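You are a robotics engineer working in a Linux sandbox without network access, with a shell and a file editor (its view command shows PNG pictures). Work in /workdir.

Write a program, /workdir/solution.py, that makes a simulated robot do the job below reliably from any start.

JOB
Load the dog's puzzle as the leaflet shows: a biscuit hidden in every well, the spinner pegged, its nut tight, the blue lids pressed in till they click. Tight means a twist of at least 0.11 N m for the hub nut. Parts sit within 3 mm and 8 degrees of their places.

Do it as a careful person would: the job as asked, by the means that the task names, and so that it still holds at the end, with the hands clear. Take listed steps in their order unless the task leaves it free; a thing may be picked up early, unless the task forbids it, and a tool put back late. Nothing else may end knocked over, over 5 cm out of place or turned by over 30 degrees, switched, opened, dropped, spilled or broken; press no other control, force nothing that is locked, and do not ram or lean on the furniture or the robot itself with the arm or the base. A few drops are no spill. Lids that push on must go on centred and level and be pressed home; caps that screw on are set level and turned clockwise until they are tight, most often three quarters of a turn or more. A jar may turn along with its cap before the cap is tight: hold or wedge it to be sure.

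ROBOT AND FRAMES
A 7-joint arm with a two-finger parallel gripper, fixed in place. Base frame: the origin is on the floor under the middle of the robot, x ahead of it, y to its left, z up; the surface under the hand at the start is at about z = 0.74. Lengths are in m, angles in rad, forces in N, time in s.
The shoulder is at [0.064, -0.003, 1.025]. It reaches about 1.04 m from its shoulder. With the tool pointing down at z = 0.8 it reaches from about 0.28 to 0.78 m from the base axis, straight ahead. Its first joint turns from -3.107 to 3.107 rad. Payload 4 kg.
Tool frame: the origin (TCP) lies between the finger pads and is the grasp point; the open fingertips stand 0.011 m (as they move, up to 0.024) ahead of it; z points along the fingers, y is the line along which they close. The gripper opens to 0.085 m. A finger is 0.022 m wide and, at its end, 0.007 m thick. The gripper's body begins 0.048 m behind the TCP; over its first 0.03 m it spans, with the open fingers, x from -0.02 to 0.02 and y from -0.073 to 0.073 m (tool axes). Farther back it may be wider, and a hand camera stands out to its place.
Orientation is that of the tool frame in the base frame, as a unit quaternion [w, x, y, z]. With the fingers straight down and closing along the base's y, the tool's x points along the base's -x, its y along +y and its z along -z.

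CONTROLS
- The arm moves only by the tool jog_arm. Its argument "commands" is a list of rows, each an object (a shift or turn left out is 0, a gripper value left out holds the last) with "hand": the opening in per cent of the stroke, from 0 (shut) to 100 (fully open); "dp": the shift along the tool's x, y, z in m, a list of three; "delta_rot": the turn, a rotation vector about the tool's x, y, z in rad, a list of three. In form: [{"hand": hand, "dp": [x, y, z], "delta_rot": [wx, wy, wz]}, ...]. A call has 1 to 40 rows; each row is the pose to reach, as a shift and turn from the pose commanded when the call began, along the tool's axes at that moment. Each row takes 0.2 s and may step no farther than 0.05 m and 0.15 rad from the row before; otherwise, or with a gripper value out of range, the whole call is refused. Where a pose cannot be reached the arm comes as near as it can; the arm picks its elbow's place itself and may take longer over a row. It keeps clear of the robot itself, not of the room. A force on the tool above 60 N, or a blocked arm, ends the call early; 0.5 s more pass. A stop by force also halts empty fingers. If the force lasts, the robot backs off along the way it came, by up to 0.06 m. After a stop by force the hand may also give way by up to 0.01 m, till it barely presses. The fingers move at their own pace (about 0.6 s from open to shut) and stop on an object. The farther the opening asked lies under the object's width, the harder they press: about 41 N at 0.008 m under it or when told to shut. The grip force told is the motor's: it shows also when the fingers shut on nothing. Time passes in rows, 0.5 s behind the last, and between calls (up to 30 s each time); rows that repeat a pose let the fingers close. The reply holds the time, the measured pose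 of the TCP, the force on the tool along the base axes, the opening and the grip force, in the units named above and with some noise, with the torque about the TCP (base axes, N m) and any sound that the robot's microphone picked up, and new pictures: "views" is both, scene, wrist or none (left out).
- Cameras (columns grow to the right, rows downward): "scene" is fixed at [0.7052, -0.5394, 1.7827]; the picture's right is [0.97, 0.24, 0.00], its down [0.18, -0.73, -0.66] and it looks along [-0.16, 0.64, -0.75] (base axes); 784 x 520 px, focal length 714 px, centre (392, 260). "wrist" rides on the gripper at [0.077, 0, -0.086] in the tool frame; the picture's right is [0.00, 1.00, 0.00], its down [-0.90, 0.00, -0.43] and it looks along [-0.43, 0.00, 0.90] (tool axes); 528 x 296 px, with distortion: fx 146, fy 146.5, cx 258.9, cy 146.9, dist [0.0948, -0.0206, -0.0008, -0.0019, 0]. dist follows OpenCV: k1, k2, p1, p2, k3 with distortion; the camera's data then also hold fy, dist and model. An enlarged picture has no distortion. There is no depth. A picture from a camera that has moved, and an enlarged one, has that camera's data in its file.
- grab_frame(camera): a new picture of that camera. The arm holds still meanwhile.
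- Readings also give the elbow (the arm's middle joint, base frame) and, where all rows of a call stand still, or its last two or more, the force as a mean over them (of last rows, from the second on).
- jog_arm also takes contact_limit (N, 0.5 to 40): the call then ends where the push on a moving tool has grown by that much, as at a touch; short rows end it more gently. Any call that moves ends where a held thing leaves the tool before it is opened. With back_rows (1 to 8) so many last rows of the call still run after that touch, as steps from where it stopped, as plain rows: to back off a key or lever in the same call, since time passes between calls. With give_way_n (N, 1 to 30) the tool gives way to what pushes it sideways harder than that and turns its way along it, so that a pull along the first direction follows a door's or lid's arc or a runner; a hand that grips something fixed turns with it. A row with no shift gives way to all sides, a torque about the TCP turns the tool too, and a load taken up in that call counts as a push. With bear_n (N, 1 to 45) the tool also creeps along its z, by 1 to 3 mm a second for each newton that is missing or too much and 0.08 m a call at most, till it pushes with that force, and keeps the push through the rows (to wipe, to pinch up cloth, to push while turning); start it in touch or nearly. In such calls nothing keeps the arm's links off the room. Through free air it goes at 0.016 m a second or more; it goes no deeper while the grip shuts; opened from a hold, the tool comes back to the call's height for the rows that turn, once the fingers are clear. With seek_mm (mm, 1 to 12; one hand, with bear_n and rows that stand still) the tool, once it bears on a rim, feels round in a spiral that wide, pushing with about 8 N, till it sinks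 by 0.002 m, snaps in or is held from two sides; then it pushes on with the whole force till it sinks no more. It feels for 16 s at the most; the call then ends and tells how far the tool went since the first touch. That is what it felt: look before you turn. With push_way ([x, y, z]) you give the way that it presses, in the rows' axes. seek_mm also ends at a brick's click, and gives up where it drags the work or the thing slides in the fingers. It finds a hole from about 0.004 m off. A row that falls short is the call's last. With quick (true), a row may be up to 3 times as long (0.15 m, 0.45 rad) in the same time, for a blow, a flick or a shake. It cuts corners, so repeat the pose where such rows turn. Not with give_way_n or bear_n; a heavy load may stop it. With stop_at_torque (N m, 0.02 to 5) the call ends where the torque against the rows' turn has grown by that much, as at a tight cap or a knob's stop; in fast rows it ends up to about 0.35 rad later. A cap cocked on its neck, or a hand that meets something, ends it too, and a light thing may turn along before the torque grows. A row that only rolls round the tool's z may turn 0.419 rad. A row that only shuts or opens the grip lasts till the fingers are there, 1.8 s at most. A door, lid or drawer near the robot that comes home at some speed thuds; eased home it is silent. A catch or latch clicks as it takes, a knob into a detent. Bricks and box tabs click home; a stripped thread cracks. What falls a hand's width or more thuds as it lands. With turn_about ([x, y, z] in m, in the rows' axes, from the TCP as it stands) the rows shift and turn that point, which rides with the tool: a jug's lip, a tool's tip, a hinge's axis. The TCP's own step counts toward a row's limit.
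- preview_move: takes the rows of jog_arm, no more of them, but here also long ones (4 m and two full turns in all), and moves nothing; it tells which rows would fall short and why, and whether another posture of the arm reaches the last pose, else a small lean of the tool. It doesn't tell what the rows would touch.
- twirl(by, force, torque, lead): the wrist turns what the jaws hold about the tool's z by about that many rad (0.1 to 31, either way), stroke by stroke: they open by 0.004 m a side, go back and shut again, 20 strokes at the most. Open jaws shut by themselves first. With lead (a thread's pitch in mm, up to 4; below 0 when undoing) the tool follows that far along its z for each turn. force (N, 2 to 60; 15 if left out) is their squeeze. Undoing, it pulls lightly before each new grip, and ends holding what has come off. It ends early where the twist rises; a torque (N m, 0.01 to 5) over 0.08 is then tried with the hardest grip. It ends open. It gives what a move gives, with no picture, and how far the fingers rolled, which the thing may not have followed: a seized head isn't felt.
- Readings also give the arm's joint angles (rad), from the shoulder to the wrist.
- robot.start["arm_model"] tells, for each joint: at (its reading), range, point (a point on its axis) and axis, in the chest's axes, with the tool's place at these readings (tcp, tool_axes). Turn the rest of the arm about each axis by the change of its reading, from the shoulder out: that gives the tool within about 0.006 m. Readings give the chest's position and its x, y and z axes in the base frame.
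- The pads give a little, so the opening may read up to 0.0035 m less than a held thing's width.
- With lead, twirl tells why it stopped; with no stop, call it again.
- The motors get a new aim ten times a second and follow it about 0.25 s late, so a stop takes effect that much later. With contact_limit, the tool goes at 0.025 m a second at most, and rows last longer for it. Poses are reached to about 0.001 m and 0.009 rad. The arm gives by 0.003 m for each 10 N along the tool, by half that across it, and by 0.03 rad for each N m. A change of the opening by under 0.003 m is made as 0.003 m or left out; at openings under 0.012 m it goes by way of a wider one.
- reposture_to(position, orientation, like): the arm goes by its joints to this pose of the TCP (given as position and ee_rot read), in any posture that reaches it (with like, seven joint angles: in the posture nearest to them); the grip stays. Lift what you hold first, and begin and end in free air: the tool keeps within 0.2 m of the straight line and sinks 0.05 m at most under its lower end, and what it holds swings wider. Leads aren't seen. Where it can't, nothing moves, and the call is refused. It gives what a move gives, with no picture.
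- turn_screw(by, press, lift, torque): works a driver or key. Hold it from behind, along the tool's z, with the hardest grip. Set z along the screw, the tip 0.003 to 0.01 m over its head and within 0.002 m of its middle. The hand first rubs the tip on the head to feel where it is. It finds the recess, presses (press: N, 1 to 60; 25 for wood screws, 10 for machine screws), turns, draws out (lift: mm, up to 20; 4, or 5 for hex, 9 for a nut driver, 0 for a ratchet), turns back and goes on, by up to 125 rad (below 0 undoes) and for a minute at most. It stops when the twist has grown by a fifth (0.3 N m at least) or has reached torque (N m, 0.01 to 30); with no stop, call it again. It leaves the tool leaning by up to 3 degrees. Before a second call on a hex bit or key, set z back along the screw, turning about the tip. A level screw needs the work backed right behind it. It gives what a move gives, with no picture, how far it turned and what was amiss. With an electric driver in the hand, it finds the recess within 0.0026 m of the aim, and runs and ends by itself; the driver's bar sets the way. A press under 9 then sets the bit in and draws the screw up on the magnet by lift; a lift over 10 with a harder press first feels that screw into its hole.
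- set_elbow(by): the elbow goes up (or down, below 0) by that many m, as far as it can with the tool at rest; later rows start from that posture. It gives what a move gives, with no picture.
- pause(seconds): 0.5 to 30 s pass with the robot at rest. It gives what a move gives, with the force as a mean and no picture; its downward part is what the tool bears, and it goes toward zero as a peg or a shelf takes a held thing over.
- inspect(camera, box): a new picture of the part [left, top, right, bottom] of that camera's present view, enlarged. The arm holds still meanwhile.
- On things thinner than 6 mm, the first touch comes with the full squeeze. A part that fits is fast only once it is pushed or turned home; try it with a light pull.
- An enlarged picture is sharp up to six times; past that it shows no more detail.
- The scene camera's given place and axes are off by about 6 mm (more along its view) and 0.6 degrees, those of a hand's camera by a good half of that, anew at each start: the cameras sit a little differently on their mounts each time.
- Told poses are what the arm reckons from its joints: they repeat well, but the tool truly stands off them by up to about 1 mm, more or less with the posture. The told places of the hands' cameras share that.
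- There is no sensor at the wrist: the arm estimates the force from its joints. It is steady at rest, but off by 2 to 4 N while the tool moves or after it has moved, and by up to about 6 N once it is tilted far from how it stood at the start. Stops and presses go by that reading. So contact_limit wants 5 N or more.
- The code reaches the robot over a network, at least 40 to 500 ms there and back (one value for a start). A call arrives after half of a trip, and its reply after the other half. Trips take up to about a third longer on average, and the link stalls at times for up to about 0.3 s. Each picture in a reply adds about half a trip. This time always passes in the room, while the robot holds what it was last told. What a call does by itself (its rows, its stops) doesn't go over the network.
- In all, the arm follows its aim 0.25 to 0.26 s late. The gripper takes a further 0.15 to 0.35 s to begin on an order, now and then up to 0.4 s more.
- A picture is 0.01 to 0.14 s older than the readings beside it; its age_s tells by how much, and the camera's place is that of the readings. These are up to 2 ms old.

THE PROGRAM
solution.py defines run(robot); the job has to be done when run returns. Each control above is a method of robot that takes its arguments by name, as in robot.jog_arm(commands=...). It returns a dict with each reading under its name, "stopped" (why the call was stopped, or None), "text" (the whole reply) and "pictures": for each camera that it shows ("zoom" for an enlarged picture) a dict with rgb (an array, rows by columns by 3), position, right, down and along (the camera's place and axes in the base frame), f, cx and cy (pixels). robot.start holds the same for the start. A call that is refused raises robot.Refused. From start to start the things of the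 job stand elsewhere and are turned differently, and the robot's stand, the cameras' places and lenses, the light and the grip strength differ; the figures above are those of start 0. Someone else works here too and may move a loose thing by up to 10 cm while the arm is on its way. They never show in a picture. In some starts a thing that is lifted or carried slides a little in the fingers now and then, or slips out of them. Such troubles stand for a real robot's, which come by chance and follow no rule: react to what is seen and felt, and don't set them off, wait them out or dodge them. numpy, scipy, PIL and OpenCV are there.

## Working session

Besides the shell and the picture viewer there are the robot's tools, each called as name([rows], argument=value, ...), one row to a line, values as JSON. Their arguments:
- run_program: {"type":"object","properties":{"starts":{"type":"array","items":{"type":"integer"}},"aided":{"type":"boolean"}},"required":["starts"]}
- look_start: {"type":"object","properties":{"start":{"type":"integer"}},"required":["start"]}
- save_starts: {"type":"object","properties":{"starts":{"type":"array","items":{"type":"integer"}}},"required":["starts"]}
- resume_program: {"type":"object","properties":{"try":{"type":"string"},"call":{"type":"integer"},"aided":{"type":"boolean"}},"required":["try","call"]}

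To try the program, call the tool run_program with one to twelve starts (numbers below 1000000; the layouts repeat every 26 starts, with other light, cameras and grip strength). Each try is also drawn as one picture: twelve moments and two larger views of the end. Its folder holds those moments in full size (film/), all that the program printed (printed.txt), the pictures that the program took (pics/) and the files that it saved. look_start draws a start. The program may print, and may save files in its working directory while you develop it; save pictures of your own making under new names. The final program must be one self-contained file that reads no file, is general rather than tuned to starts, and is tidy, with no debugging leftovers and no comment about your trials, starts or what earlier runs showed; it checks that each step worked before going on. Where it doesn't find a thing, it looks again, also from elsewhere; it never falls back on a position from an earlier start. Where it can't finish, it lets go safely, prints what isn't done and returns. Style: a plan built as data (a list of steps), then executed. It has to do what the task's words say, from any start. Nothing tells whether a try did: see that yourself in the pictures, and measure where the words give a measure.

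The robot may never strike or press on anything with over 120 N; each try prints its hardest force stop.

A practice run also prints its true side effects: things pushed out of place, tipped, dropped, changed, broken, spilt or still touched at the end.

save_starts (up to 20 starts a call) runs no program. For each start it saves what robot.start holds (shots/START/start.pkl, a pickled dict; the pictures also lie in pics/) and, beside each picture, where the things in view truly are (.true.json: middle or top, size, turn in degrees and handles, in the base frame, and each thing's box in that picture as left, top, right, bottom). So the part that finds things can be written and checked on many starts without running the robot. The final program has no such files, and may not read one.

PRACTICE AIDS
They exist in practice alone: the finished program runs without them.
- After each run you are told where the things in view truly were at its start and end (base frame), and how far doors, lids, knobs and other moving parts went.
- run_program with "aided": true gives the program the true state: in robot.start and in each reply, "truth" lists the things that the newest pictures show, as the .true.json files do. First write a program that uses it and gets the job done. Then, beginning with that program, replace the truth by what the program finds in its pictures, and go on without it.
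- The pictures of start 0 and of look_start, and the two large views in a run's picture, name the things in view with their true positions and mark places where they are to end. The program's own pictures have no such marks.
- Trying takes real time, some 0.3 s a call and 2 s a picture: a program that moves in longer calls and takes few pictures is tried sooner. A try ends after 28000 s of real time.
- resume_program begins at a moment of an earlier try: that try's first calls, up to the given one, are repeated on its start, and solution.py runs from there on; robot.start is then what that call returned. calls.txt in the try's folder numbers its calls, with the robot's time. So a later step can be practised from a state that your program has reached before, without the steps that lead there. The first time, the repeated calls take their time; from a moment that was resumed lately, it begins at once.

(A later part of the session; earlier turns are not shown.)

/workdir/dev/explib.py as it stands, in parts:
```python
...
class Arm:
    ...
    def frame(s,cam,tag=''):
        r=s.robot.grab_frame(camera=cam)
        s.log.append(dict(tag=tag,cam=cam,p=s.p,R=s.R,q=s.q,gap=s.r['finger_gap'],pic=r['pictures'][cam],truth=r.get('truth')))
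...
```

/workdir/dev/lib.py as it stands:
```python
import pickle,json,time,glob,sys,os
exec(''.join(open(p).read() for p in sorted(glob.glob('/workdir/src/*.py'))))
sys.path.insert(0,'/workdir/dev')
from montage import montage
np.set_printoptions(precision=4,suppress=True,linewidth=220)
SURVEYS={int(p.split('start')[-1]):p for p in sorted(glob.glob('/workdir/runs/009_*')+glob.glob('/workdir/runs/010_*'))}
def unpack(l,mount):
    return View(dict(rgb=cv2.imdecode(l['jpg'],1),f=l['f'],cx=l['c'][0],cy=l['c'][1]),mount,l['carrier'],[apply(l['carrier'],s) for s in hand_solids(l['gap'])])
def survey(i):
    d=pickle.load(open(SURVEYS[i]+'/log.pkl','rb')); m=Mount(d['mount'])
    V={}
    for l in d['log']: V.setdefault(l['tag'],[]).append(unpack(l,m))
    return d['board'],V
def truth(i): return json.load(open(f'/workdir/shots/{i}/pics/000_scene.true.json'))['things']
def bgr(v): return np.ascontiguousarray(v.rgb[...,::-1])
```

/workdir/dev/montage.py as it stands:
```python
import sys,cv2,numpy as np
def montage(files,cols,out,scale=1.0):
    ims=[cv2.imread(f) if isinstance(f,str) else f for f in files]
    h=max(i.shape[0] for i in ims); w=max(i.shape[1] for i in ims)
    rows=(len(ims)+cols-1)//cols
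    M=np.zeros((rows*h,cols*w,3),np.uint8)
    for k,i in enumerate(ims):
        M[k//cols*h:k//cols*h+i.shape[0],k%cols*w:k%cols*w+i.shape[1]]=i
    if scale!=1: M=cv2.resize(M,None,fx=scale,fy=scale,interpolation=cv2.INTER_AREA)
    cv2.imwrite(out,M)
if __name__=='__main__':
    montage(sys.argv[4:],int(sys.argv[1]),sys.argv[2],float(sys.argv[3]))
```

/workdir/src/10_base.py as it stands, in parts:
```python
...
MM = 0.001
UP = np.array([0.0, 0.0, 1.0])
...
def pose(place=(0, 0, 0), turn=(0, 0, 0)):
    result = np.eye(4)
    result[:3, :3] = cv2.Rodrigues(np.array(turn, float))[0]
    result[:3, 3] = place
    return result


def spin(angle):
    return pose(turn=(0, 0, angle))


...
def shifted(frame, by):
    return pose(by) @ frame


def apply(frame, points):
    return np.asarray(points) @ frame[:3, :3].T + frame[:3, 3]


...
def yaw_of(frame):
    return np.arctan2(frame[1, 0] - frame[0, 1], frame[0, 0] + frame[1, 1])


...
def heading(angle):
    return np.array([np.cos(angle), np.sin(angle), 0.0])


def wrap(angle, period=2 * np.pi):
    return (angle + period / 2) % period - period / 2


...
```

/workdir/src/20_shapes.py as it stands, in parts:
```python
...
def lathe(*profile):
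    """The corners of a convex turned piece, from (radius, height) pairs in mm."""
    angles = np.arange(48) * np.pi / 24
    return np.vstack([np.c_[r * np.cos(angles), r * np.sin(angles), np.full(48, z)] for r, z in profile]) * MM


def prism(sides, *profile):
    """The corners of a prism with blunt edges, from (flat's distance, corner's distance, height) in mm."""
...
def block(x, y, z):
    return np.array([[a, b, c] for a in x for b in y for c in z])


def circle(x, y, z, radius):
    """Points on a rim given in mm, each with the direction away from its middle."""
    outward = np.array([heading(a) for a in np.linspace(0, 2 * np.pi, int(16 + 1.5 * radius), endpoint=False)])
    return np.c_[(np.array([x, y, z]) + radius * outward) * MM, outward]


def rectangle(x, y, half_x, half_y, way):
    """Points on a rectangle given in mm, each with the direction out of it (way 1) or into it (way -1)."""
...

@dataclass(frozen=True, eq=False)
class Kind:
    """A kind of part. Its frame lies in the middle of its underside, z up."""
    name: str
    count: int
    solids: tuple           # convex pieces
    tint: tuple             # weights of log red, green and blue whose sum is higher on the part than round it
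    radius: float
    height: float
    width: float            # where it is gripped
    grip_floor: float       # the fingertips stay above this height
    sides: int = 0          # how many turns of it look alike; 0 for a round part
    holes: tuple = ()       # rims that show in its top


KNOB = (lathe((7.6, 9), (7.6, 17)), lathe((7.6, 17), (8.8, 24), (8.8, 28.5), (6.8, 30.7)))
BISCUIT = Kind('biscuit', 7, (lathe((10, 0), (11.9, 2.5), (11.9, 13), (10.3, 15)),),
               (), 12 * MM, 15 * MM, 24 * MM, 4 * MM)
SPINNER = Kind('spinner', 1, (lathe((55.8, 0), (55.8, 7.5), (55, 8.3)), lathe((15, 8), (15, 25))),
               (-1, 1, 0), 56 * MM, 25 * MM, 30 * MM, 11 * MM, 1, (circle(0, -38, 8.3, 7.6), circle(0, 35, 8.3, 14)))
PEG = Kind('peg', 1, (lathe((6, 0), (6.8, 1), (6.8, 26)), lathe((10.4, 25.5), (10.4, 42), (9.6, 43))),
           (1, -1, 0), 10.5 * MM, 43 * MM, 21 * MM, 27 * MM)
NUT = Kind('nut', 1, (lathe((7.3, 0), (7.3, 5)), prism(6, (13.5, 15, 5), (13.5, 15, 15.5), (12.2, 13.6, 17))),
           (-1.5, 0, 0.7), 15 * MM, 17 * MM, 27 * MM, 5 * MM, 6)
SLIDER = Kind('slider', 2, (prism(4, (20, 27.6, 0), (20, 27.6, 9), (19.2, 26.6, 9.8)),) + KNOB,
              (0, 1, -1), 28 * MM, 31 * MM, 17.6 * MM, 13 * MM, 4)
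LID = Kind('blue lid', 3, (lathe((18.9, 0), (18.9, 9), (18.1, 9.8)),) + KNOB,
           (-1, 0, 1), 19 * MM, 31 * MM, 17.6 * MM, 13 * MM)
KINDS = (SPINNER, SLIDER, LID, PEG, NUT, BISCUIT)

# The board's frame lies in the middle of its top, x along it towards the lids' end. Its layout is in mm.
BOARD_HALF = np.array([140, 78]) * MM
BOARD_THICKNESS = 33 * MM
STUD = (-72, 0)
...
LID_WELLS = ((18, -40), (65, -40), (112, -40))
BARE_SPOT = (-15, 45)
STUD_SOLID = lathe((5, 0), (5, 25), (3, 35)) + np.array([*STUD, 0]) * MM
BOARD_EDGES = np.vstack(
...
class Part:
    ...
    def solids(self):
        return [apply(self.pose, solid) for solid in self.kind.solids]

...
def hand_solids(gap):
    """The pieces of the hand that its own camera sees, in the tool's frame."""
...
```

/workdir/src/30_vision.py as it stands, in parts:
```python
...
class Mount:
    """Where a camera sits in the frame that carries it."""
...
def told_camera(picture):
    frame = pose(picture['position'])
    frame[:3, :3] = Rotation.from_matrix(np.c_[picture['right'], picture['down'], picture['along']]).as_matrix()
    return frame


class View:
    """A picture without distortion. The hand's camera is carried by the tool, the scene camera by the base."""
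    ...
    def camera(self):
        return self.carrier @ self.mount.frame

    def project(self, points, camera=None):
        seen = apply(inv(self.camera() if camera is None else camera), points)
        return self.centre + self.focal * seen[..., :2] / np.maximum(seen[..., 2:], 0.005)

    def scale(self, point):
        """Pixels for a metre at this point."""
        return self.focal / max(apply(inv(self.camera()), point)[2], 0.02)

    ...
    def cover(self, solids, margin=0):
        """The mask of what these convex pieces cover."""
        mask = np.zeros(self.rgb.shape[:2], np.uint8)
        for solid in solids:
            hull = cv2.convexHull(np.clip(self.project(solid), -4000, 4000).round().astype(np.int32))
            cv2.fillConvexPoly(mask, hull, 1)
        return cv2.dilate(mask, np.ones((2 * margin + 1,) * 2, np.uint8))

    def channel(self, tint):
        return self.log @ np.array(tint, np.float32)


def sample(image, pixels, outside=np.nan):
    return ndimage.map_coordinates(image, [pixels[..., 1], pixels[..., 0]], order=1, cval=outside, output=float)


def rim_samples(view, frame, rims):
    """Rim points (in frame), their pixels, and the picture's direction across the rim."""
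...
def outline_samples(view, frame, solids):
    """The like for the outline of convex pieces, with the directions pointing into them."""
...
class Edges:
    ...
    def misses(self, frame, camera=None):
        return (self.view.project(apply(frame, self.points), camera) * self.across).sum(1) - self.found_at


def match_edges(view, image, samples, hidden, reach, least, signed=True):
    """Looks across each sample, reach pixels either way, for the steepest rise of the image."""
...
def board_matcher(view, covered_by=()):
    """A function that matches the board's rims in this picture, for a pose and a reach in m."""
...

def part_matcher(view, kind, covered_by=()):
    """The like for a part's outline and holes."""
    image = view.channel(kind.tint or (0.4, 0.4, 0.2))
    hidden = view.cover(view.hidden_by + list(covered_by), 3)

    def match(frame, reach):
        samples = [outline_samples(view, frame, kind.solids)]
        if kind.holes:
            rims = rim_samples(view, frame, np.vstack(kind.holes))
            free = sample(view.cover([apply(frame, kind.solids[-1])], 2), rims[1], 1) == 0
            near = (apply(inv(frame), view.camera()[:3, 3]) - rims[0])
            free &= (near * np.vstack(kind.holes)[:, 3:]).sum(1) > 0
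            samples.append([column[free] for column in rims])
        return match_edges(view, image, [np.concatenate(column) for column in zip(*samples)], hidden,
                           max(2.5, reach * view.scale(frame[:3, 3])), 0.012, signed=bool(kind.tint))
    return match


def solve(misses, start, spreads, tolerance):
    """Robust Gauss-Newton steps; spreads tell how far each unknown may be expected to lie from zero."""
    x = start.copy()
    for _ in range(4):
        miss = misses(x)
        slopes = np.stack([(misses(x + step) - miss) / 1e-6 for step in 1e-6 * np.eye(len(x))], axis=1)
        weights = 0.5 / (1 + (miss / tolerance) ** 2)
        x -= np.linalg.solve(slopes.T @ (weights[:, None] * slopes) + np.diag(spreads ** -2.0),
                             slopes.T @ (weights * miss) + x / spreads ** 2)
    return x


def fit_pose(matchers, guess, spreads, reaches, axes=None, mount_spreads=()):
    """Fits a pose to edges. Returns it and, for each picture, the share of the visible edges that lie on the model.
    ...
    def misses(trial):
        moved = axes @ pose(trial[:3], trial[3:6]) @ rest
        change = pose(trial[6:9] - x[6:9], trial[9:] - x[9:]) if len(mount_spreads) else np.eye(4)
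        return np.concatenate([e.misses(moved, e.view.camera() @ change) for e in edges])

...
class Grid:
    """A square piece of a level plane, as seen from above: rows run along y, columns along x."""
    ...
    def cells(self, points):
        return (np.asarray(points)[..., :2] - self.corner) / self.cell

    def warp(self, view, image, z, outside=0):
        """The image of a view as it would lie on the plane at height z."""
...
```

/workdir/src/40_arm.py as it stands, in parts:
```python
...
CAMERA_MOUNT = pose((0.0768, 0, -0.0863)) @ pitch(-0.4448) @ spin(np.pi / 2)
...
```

View /workdir/tmp/m.png

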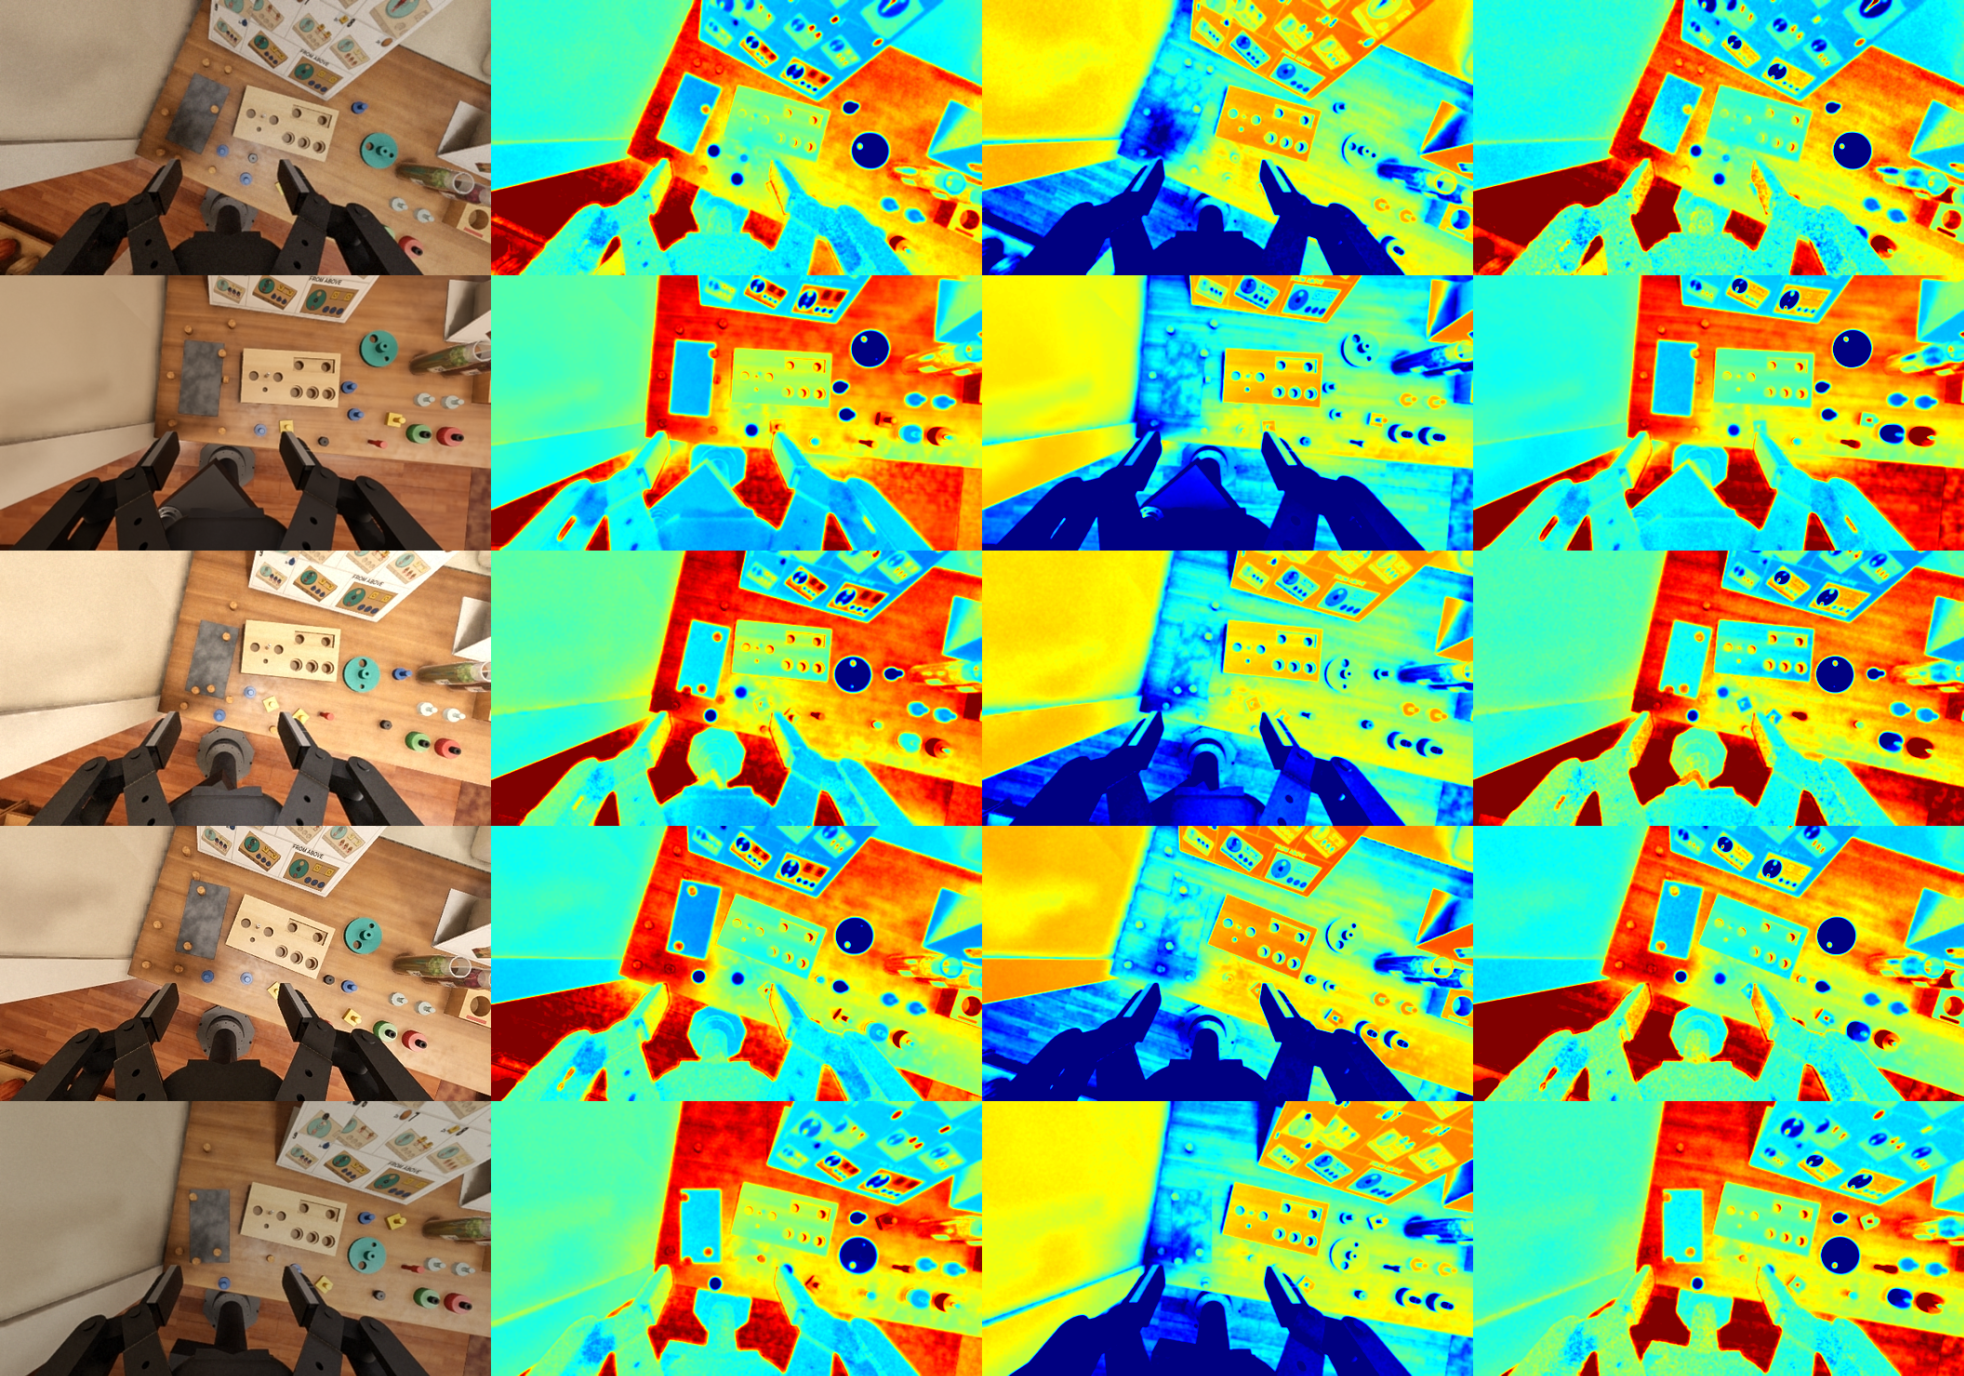

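```bash
cd /workdir/dev && cat > oldlog.py <<'EOF'
exec(open('/workdir/dev/lib.py').read())
NAMES={'dog biscuit':BISCUIT,'spinner lid':SPINNER,'lock peg':PEG,'square slider':SLIDER,'hub nut':NUT,'pop lid':LID}
def old(run):
    L=pickle.load(open(f'/workdir/runs/{run}/log.pkl','rb')); m=Mount(CAMERA_MOUNT)
    for l in L:
        if l.get('cam','wrist')!='wrist' or 'dist' in l['pic']: continue
        c=told_camera(l['pic'])@inv(CAMERA_MOUNT)
        if 'p' in l: c[:3,3]=l['p']
        l['view']=View(l['pic'],m,c,[apply(c,s) for s in hand_solids(l.get('gap',0.085))])
    return L,m
def draw(v,frame,solids,rims=None,k=2):
    im=cv2.resize(bgr(v),None,fx=k,fy=k,interpolation=cv2.INTER_CUBIC)
    px=outline_samples(v,frame,solids)[1]
    if rims is not None and len(rims): px=np.vstack([px,rim_samples(v,frame,np.vstack(rims))[1]])
    for u in px: cv2.circle(im,tuple(int(round(x*16)) for x in (u+0.5)*k-0.5),14,(255,0,255),-1,cv2.LINE_AA,4)
    return im
def crop(im,v,point,half,k=2,size=330):
    u=(v.project(point)+0.5)*k; h=int(half*v.scale(point)*k)
    return cv2.resize(cv2.getRectSubPix(im,(2*h,2*h),tuple(map(float,u))),(size,size),interpolation=cv2.INTER_AREA)
EOF
cat > t_parts.py <<'EOF'
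exec(open('/workdir/dev/oldlog.py').read())
out={}
ims=[]
for run in ('007_start1','007_start15','007_start18'):
    L,m=old(run)
    B=[l['view'] for l in L if l['tag']=='board']
    b=[t for l in L if l['tag']=='board' for t in l['truth'] if 'board' in t['name']][0]
    board=pose([*b['centre'][:2],0.774],(0,0,np.radians(b['yaw'])))
    board,sh=fit_pose([board_matcher(v) for v in B],board,(0.02,0.02,0.0001,0.003,0.003,0.1),np.array([10,7,5,3,2,1,1])*MM,mount_spreads=(0.005,)*3+(0.01,)*3)
    print(run,board[:3,3],sh.mean(),(inv(CAMERA_MOUNT)@m.frame)[:3,3])
    groups={}
    for l in L:
        if l.get('thing'): groups.setdefault(json.dumps(l['thing']),[]).append(l['view'])
    for t,vs in groups.items():
        t=json.loads(t); kind=NAMES[t['name']]
        g=pose([*t['centre'][:2],t['centre'][2]-kind.height/2],(0,0,np.radians(t['yaw'])))
        f,sh=fit_pose([part_matcher(v,kind) for v in vs],g,(0.01,0.01,0.005,0.001,0.001,0.5 if kind.sides else 1e-4),np.array([4,3,2,1,1])*MM)
        print(kind.name,t.get('tilt'),((f-g)[:3,3]*1000).round(1),round(f[2,3],4),round(np.degrees(wrap(yaw_of(f)-yaw_of(g))),1),sh.round(2),[round(v.scale(f[:3,3])/1000,1) for v in vs])
        out.setdefault(kind.name,[]).append((f,vs))
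        if run=='007_start15' and len([1 for x in ims if x[0] is kind])<3:
            ims+=[(kind,crop(draw(v,f,kind.solids,kind.holes),v,apply(f,UP*kind.height/2),max(kind.radius,kind.height/2)*1.4)) for v in vs]
montage([x[1] for x in ims],6,'/workdir/tmp/m.png')
pickle.dump({k:[(f,[(v.rgb,v.focal,v.centre,v.camera(),v.hidden_by) for v in vs]) for f,vs in x] for k,x in out.items()},open('parts.pkl','wb'))
EOF
python t_parts.py
```

```text
007_start1 [0.612  0.2101 0.774 ] 0.9197888655143812 [ 0.002  -0.0025  0.0011]
spinner 0 [0.3 0.1 2.6] 0.7421 -0.9 [0.84 0.85 0.83] [np.float64(1.9), np.float64(1.9), np.float64(1.9)]
nut 0 [0.4 0.9 1.1] 0.7406 -0.2 [0.68 0.75 0.57] [np.float64(4.0), np.float64(4.1), np.float64(4.0)]
peg 0 [-0.1  0.3  1. ] 0.7405 -0.0 [0.58 0.98 0.56] [np.float64(4.1), np.float64(4.1), np.float64(4.1)]
slider 0 [ 0.3 -0.2  2. ] 0.7415 -0.3 [0.29 0.78 0.88] [np.float64(4.1), np.float64(4.1), np.float64(4.1)]
blue lid 0 [0.3 0.3 2.5] 0.742 -0.0 [0.95 0.9  0.54] [np.float64(4.1), np.float64(4.1), np.float64(4.1)]
biscuit 0 [ 0.2 -0.1  0.3] 0.7398 -0.0 [0.45 0.89 0.66] [np.float64(4.1), np.float64(4.1), np.float64(4.1)]
007_start15 [0.4968 0.3762 0.7742] 0.9738802081722798 [-0.0039  0.0021 -0.0058]
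spinner 0 [ 0.8 -0.   2.9] 0.7424 0.6 [0.91 0.91 0.88] [np.float64(1.9), np.float64(1.9), np.float64(1.9)]
nut 0 [0.1 0.2 1.2] 0.7407 -1.2 [0.74 0.65 0.78] [np.float64(3.9), np.float64(3.9), np.float64(3.9)]
peg 0 [0.7 0.1 1.2] 0.7407 -0.0 [0.97 0.99 0.78] [np.float64(3.9), np.float64(3.9), np.float64(3.9)]
slider 0 [-0.2 -0.   2. ] 0.7415 -0.1 [0.81 0.92 0.99] [np.float64(4.0), np.float64(4.0), np.float64(3.9)]
blue lid 0 [-0.  -0.4  2.5] 0.742 0.0 [0.96 0.99 0.97] [np.float64(4.0), np.float64(3.9), np.float64(3.9)]
biscuit 0 [-0.   0.3  0.9] 0.7404 0.0 [0.88 0.89 0.59] [np.float64(3.9), np.float64(3.9), np.float64(3.9)]
007_start18 [0.5569 0.3566 0.774 ] 0.8583886592493707 [-0.0001  0.0043  0.0035]
spinner 0 [-0.3  0.   2.5] 0.742 -2.2 [0.89 0.93 0.96] [np.float64(2.0), np.float64(1.9), np.float64(2.0)]
nut 0 [-0.2 -0.7  0.4] 0.7399 -0.7 [0.66 0.64 0.83] [np.float64(4.1), np.float64(4.1), np.float64(4.1)]
peg 0 [ 0.1 -0.7  1.2] 0.7407 0.0 [0.94 0.96 0.97] [np.float64(4.1), np.float64(4.1), np.float64(4.1)]
slider 0 [-0.8 -0.9  1.8] 0.7413 -0.3 [0.83 0.93 0.9 ] [np.float64(4.1), np.float64(4.1), np.float64(4.1)]
blue lid 0 [-0.3 -1.   1.6] 0.7411 -0.0 [0.93 0.98 0.94] [np.float64(4.1), np.float64(4.1), np.float64(4.1)]
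biscuit 0 [ 0.1 -0.4 -0.2] 0.7393 0.0 [0.68 0.74 0.54] [np.float64(4.1), np.float64(4.1), np.float64(4.1)]
```

View /workdir/tmp/m.png

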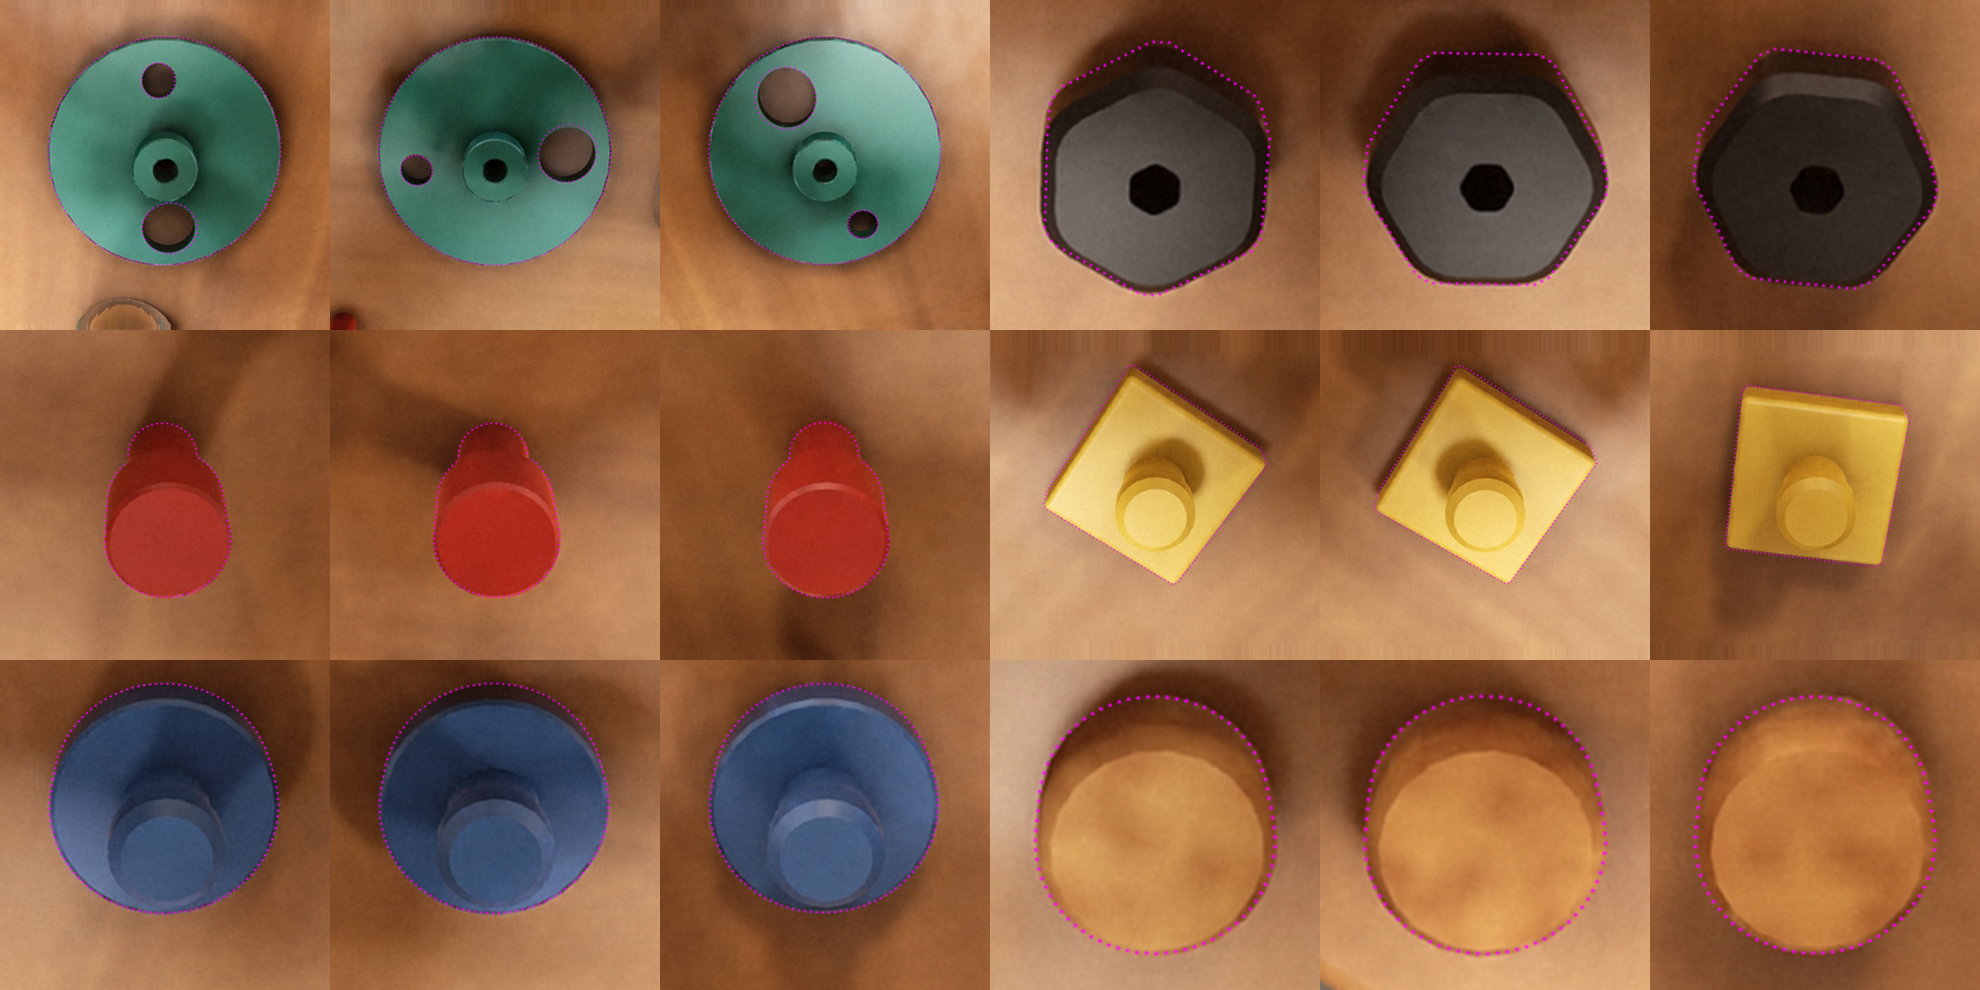

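```bash
cd /workdir/dev && cat > t_dims.py <<'EOF'
exec(open('/workdir/dev/oldlog.py').read())
from scipy.optimize import least_squares
import dataclasses
D=pickle.load(open('parts.pkl','rb'))
def mk(k,p):
    if k is SPINNER: return (lathe((p[0],0),(p[0],p[1]-0.8),(p[0]-0.8,p[1])),lathe((15,8),(15,25)))
    if k is NUT: return (lathe((7.3,0),(7.3,5)),prism(6,(p[0],p[1],p[2]),(p[0],p[1],p[3]-1.3),(p[0]-1.3,p[1]-1.5,p[3])))
    if k is PEG: return (lathe((p[0]-0.8,0),(p[0],1),(p[0],26)),lathe((p[1],p[2]),(p[1],p[3]-0.8),(p[1]-0.8,p[3])))
    if k is SLIDER: return (prism(4,(p[0],p[1],0),(p[0],p[1],p[2]-0.8),(p[0]-0.8,p[1]-1,p[2])),)+KNOB
    if k is LID: return (lathe((p[0],0),(p[0],p[1]-0.8),(p[0]-0.8,p[1])),)+KNOB
    if k is BISCUIT: return (lathe((p[0]-2,0),(p[0],p[1]),(p[0],p[2]-p[3]),(p[0]-2,p[2])),)
P0={SPINNER:[55.8,10],NUT:[13.5,15,5,17],PEG:[6.8,10.4,25.5,43],SLIDER:[20,27.6,11],LID:[18.9,11],BISCUIT:[11.9,2.5,15,2]}
for k,p in P0.items():
    inst=[]
    for f,vs in D[k.name]:
        views=[]
        for rgb,fo,c,cam,hid in vs:
            views.append(View(dict(rgb=rgb,f=fo,cx=c[0],cy=c[1]),Mount(cam),np.eye(4),hid))
        inst.append([f.copy(),views])
    p=np.array(p,float)
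    for it in range(3):
        kk=dataclasses.replace(k,solids=mk(k,p),holes=())
        obs=[]
        for I in inst:
            I[0][2,3]=0.7402
            for v in I[1]:
                e=part_matcher(v,kk)(I[0],1.0*MM if it else 1.5*MM)
                px=v.project(apply(I[0],e.points)); obs.append((I,v,px-e.across*e.misses(I[0])[:,None]))
        def res(x):
            sol=mk(k,x[:len(p)]); r=[]
            for I,v,pts in obs:
                j=[i for i,J in enumerate(inst) if J is I][0]; d=x[len(p)+3*j:][:3]
                f=shifted(I[0],(d[0]*MM,d[1]*MM,0))@spin(d[2]*0.02)
                hs=[cv2.convexHull(v.project(apply(f,s)).astype(np.float32)) for s in sol]
                r+=[max(cv2.pointPolygonTest(h,(float(a),float(b)),True) for h in hs) for a,b in pts]
            return np.r_[r,(x[:len(p)]-P0[k])*0.3,x[len(p)+2::3]*0.3]
        def jac(x):
            r=res(x); return np.stack([(res(x+0.05*e)-r)/0.05 for e in np.eye(len(x))],1)
        o=least_squares(res,np.r_[p,np.zeros(9)],jac,loss='cauchy',f_scale=0.6,max_nfev=6); p=o.x[:len(p)]
        for j,I in enumerate(inst):
            d=o.x[len(p)+3*j:][:3]; I[0]=shifted(I[0],(d[0]*MM,d[1]*MM,0))@spin(d[2]*0.02)
    print(k.name,p.round(2),np.median(abs(o.fun)).round(2))
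    # level and radius of rims seen in the top
    for name,rim,rr,zz in {SPINNER:[('small',(0,-38),(6,9),(7,13)),('big',(0,35),(12,16),(7,13)),('hub',(0,0),(12,16),(22,28)),('bore',(0,0),(4,7),(22,28))],NUT:[('bore',(0,0),(2,4.5),(14,20))],PEG:[('top',(0,0),(8.5,10),(40,46))],SLIDER:[('top',(0,0),(5.5,8),(28,34))],LID:[('top',(0,0),(5.5,8),(28,34))],BISCUIT:[('top',(0,0),(8.5,11),(12,18))]}[k]:
        best=[]
        for r in np.arange(*rr,0.1):
            for z in np.arange(*zz,0.2):
                s=0
                for f,vs in inst:
                    for v in vs:
                        _,px,ac=rim_samples(v,f,circle(*rim,z,r)); im=v.log[...,1]
                        s+=np.nanmean(np.minimum(abs(sample(im,px+ac*0.7)-sample(im,px-ac*0.7)),0.1))
                best.append((s,r,z))
        print('   ',name,np.round(max(best),2))
EOF
python t_dims.py
```

```text
spinner [55.78 10.25] 0.31
    small [0.87 7.3  9.8 ]
    big [ 0.81 13.1   9.8 ]
    hub [ 0.74 14.7  24.2 ]
    bore [ 0.9  5.3 26.8]
nut [13.64 14.7   5.6  16.8 ] 0.65
    bore [ 0.89  3.1  17.4 ]
peg [ 6.81 10.39 26.63 43.29] 0.51
    top [ 0.62  9.9  43.8 ]
slider [19.77 27.09 11.6 ] 0.54
    top [ 0.47  7.   31.2 ]
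blue lid [18.72 11.78] 0.6
    top [ 0.48  7.   31.4 ]
biscuit [11.91  2.33 14.54  2.  ] 0.82
    top [ 0.71 10.5  15.4 ]
```

```bash
cd /workdir && python - <<'EOF'
s=open('src/20_shapes.py').read()
a=s.index('@dataclass(frozen=True'); b=s.index('# The board\'s frame')
s=s[:a]+'''@dataclass(frozen=True, eq=False)
class Kind:
    """A kind of part. Its frame lies in the middle of its underside, z up."""
    name: str
    count: int
    solids: tuple           # convex pieces, the body first
    tint: tuple             # weights of log red, green and blue whose sum is higher on the part than round it
    radius: float
    height: float
    face: float             # the height of what shows most of it from above
    width: float            # where it is gripped
    grip_floor: float       # the fingertips stay above this height
    sides: int = 0          # how many turns of it look alike; 0 for a round part
    rims: tuple = ()        # rims that show in its top


KNOB = (lathe((7.6, 11), (7.6, 17)), lathe((7.6, 17), (8.8, 24), (8.8, 29), (7, 31)))
BISCUIT = Kind('biscuit', 7, (lathe((10.3, 0), (11.9, 2), (11.9, 13), (10.3, 15)),),
               (0.4, 0.4, 0.2), 12 * MM, 15 * MM, 15 * MM, 24 * MM, 3.5 * MM, 0, (circle(0, 0, 15, 10.4),))
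SPINNER = Kind('spinner', 1, (lathe((55.8, 0), (55.8, 9.2), (55, 10)), lathe((15, 10), (15, 25))),
               (-1, 1, 0), 56 * MM, 25 * MM, 10 * MM, 30 * MM, 12.5 * MM, 1,
               (circle(0, -38, 9.7, 7.3), circle(0, 35, 9.7, 13.1)))
PEG = Kind('peg', 1, (lathe((6, 0), (6.8, 1), (6.8, 26.5)), lathe((10.4, 26.3), (10.4, 42.3), (9.7, 43))),
           (1, -1, 0), 10.5 * MM, 43 * MM, 38 * MM, 21 * MM, 29 * MM)
NUT = Kind('nut', 1, (lathe((7.3, 0), (7.3, 5.3)), prism(6, (13.6, 14.8, 5.3), (13.6, 14.8, 15.5), (12.3, 13.3, 16.9))),
           (-1.5, 0, 0.7), 15 * MM, 17 * MM, 15 * MM, 27 * MM, 5 * MM, 6)
SLIDER = Kind('slider', 2, (prism(4, (19.8, 27.1, 0), (19.8, 27.1, 10.5), (19, 26.1, 11.3)),) + KNOB,
              (0, 1, -1), 27 * MM, 31 * MM, 11 * MM, 17.6 * MM, 15 * MM, 4)
LID = Kind('blue lid', 3, (lathe((18.75, 0), (18.75, 10.6), (18, 11.4)),) + KNOB,
           (-1, 0, 1), 19 * MM, 31 * MM, 11 * MM, 17.6 * MM, 15 * MM)
KINDS = (SPINNER, SLIDER, LID, PEG, NUT, BISCUIT)

'''+s[b:]
s=s.replace("BOARD_THICKNESS = 33 * MM","BOARD_THICKNESS = 33.7 * MM").replace("BARE_SPOT = (-15, 45)\n","")
open('src/20_shapes.py','w').write(s)
s=open('src/30_vision.py').read()
a=s.index('def part_matcher'); b=s.index('def solve(')
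s=s[:a]+'''def part_matcher(view, kind, covered_by=()):
    """The like for a part's outline and the near side of its rims. A biscuit may be lighter or darker than the table."""
    image = view.channel(kind.tint)
    hidden = view.cover(view.hidden_by + list(covered_by), 3)

    def match(frame, reach):
        samples = [outline_samples(view, frame, kind.solids)]
        eye = apply(inv(frame), view.camera()[:3, 3])
        if kind.rims and eye[2] > kind.height:
            rims = np.vstack(kind.rims)
            found = rim_samples(view, frame, rims[rims[:, 3:] @ eye > 0])
            free = sample(view.cover([apply(frame, solid) for solid in kind.solids[1:]], 2), found[1], 1) == 0
            samples.append([column[free] for column in found])
        return match_edges(view, image, [np.concatenate(column) for column in zip(*samples)], hidden,
                           max(2.5, reach * view.scale(frame[:3, 3])), 0.01, signed=kind is not BISCUIT)
    return match


'''+s[b:]
open('src/30_vision.py','w').write(s)
EOF
cat > src/35_find.py <<'EOF'
def spot_parts(kind, views, grid, table, covered_by=()):
    """Spots that stand out all round as such a part would, the clearest first, as (contrast, x, y)."""
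    total, count = np.zeros((2, grid.size, grid.size))
    level = table + kind.face
    ring = (kind.radius + 4 * MM) / grid.cell * np.array([heading(a)[1::-1] for a in np.arange(12) * np.pi / 6])
    for view in views:
        top = grid.warp(view, view.channel(kind.tint), level, None)
        seen = ndimage.minimum_filter(grid.seen(view, level, covered_by), int(1.5 * kind.radius / grid.cell))
        around = np.sort([np.roll(top, tuple(step), (0, 1)) for step in ring.round().astype(int)], axis=0)
        total += seen * (cv2.GaussianBlur(top, (0, 0), 0.3 * kind.radius / grid.cell) - around[-4])
        count += seen
    score = total / np.maximum(count + 0.5, 1)
    peaks = (score == ndimage.maximum_filter(score, int(2.5 * kind.radius / grid.cell))) & (score > 0.02)
    return sorted(zip(score[peaks], *grid.xy[peaks].T), reverse=True)


EOF
cd dev && cat >> lib.py <<'EOF'
NAMES={'dog biscuit':BISCUIT,'spinner lid':SPINNER,'lock peg':PEG,'square slider':SLIDER,'hub nut':NUT,'pop lid':LID}
def true_parts(i):
    out=[]
    for line_ in open(SURVEYS[i]+'/printed.txt'): pass
    return [(NAMES[t['name']],t) for t in truth(i) if t['name'] in NAMES]
EOF
cat > t_spot.py <<'EOF'
exec(open('lib.py').read())
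for i in SURVEYS:
    b,V=survey(i); table=b[2,3]-BOARD_THICKNESS
    grid=Grid(b[:3,3],0.56,0.002)
    box=apply(b,block((-0.14,0.14),(-0.078,0.078),(-0.034,0)))
    t0=time.time(); s=f'{i}: '
    for k in KINDS:
        C=spot_parts(k,V['tile'],grid,table,[box])
        T=np.array([t['centre'][:2] for kk,t in true_parts(i) if kk is k])
        good=[c for c in C if norm(T-c[1:],axis=1).min()<0.012]; bad=[c for c in C if norm(T-c[1:],axis=1).min()>=0.012]
        s+=f'{k.name} {len(good)}/{len(T)} {min([c[0] for c in good]+[9]):.2f} vs {bad[0][0] if bad else 0:.2f} ({sum(c[0]>min([c[0] for c in good]+[9]) for c in bad)}) | '
    print(s,round(time.time()-t0,1))
EOF
python t_spot.py
```

```text
0: spinner 1/1 0.66 vs 0.26 (0) | slider 2/2 0.29 vs 0.26 (0) | blue lid 3/3 0.68 vs 0.46 (0) | peg 1/1 0.25 vs 0.34 (5) | nut 1/1 0.65 vs 0.90 (3) | biscuit 6/7 0.06 vs 0.35 (55) |  1.9
19: spinner 1/1 0.59 vs 0.25 (0) | slider 2/2 0.26 vs 0.31 (1) | blue lid 3/3 0.59 vs 0.44 (0) | peg 1/1 0.34 vs 0.42 (3) | nut 0/1 9.00 vs 0.92 (0) | biscuit 7/7 0.03 vs 0.36 (129) |  1.8
10: spinner 0/1 9.00 vs 0.60 (0) | slider 2/2 0.25 vs 0.30 (1) | blue lid 3/3 0.71 vs 0.51 (0) | peg 0/1 9.00 vs 0.46 (0) | nut 1/1 0.60 vs 0.88 (6) | biscuit 7/7 0.13 vs 0.29 (19) |  1.8
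11: spinner 1/1 0.68 vs 0.30 (0) | slider 2/2 0.33 vs 0.31 (0) | blue lid 3/3 0.71 vs 0.39 (0) | peg 1/1 0.33 vs 0.35 (2) | nut 1/1 0.62 vs 0.94 (4) | biscuit 6/7 0.10 vs 0.34 (38) |  1.8
21: spinner 1/1 0.43 vs 0.17 (0) | slider 2/2 0.13 vs 0.28 (6) | blue lid 3/3 0.62 vs 0.37 (0) | peg 0/1 9.00 vs 0.42 (0) | nut 1/1 0.59 vs 0.83 (4) | biscuit 7/7 0.05 vs 0.26 (66) |  1.8
23: spinner 1/1 0.48 vs 0.22 (0) | slider 2/2 0.21 vs 0.26 (2) | blue lid 3/3 0.60 vs 0.43 (0) | peg 1/1 0.29 vs 0.37 (4) | nut 0/1 9.00 vs 0.85 (0) | biscuit 7/7 0.07 vs 0.27 (41) |  1.8
25: spinner 1/1 0.63 vs 0.24 (0) | slider 2/2 0.23 vs 0.30 (3) | blue lid 3/3 0.64 vs 0.56 (0) | peg 1/1 0.21 vs 0.40 (6) | nut 1/1 0.52 vs 0.94 (9) | biscuit 7/7 0.14 vs 0.31 (17) |  1.8
4: spinner 1/1 0.72 vs 0.28 (0) | slider 2/2 0.27 vs 0.31 (1) | blue lid 3/3 0.65 vs 0.41 (0) | peg 0/1 9.00 vs 0.41 (0) | nut 1/1 0.66 vs 0.97 (3) | biscuit 6/7 0.12 vs 0.38 (27) |  1.8
5: spinner 1/1 0.67 vs 0.18 (0) | slider 2/2 0.35 vs 0.32 (0) | blue lid 3/3 0.51 vs 0.43 (0) | peg 1/1 0.26 vs 0.43 (7) | nut 1/1 0.82 vs 0.88 (1) | biscuit 7/7 0.12 vs 0.29 (25) |  1.8
7: spinner 0/1 9.00 vs 0.55 (0) | slider 2/2 0.18 vs 0.24 (4) | blue lid 3/3 0.66 vs 0.31 (0) | peg 1/1 0.26 vs 0.37 (3) | nut 1/1 0.45 vs 0.87 (6) | biscuit 7/7 0.08 vs 0.31 (35) |  1.9
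8: spinner 1/1 0.63 vs 0.29 (0) | slider 2/2 0.29 vs 0.23 (0) | blue lid 3/3 0.56 vs 0.50 (0) | peg 0/1 9.00 vs 0.55 (0) | nut 1/1 0.72 vs 0.90 (3) | biscuit 7/7 0.10 vs 0.31 (33) |  1.9
```

```bash
cd /workdir/dev && cat > t_map.py <<'EOF'
exec(open('lib.py').read())
def disc(r,cell): 
    n=int(round(r/cell)); return cv2.getStructuringElement(cv2.MORPH_ELLIPSE,(2*n+1,2*n+1))
def opened(m,r,cell): return cv2.morphologyEx(m.astype(np.uint8),cv2.MORPH_OPEN,disc(r,cell))>0
def grown(m,r,cell): return cv2.dilate(m.astype(np.uint8),disc(r,cell))>0
def ground_masks(views,grid,board):
    table=board[2,3]-BOARD_THICKNESS
    box=apply(board,block((-0.142,0.142),(-0.08,0.08),(-BOARD_THICKNESS,0.002)))
    ring=grid.cells(apply(board,rectangle(0,0,170,105,1)[:,:3]))
    woods,greys,seens=[],[],[]
    for view in views:
        seen=grid.seen(view,table)
        red,light=(grid.warp(view,view.channel(t),table,None) for t in ((1,-1,0),(0.4,0.4,0.2)))
        red-=np.median(sample(red,ring)); light-=np.median(sample(light,ring))
        usual=cv2.medianBlur(np.clip(128+100*light,0,255).astype(np.uint8),41)/100-1.28
        on_board=grid.warp(view,view.cover([box],1),table)>0
        woods.append(seen&((red>-0.11)&(light>usual-0.2)|on_board))
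        greys.append(seen&(red<-0.05)&(light<-0.05)); seens.append(seen)
    count=np.sum(seens,axis=0)
    slate=grown(opened(np.sum(greys,axis=0)>0.6*count,0.04,grid.cell),0.02,grid.cell)
    out=[]
    for wood,seen in zip(woods,seens):
        g=opened(wood|slate&seen,0.006,grid.cell)
        lab=ndimage.label(g)[0]; sizes=np.bincount(lab.ravel()); 
        out.append(g&(sizes[lab]*grid.cell**2>0.02))
    return out,count>0,slate
def carve(views,masks,grid,table,known):
    H=np.where(known,np.inf,0.0)
    for z in np.r_[0:0.2:0.01]:
        for view,mask in zip(views,masks):
            eye=view.camera()[:3,3]; k=(eye[2]-table)/(eye[2]-table-z); n=grid.cells(eye)
            free=cv2.warpAffine(mask.astype(np.uint8),np.c_[k*np.eye(2),(1-k)*n],mask.shape,flags=cv2.INTER_NEAREST|cv2.WARP_INVERSE_MAP)>0
            H[free&(H>z)]=z
    return H
ims=[]
for i in SURVEYS:
    b,V=survey(i); table=b[2,3]-BOARD_THICKNESS
    grid=Grid(b[:3,3],0.7,0.004); t0=time.time()
    M,known,slate=ground_masks(V['wide'],grid,b); H=carve(V['wide'],M,grid,table,known)
    print(i,time.time()-t0)
    top=grid.warp(V['wide'][0],bgr(V['wide'][0]),table)
    hm=cv2.applyColorMap(np.clip(H/0.2*255,0,255).astype(np.uint8),cv2.COLORMAP_JET)
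    im=np.where((H>0)[...,None],(0.35*top+0.65*hm),top*np.where(slate,0.6,1)[...,None]).astype(np.uint8)
    ims.append(np.ascontiguousarray(im[::-1]))
montage(ims,4,'/workdir/tmp/m.png',1.35)
EOF
python t_map.py
```

```text
0 0.03242921829223633
19 0.03478217124938965
10 0.035108327865600586
11 0.0358271598815918
21 0.03334212303161621
23 0.030987262725830078
25 0.030570507049560547
4 0.03587198257446289
5 0.03794574737548828
7 0.03648114204406738
8 0.03763437271118164
```

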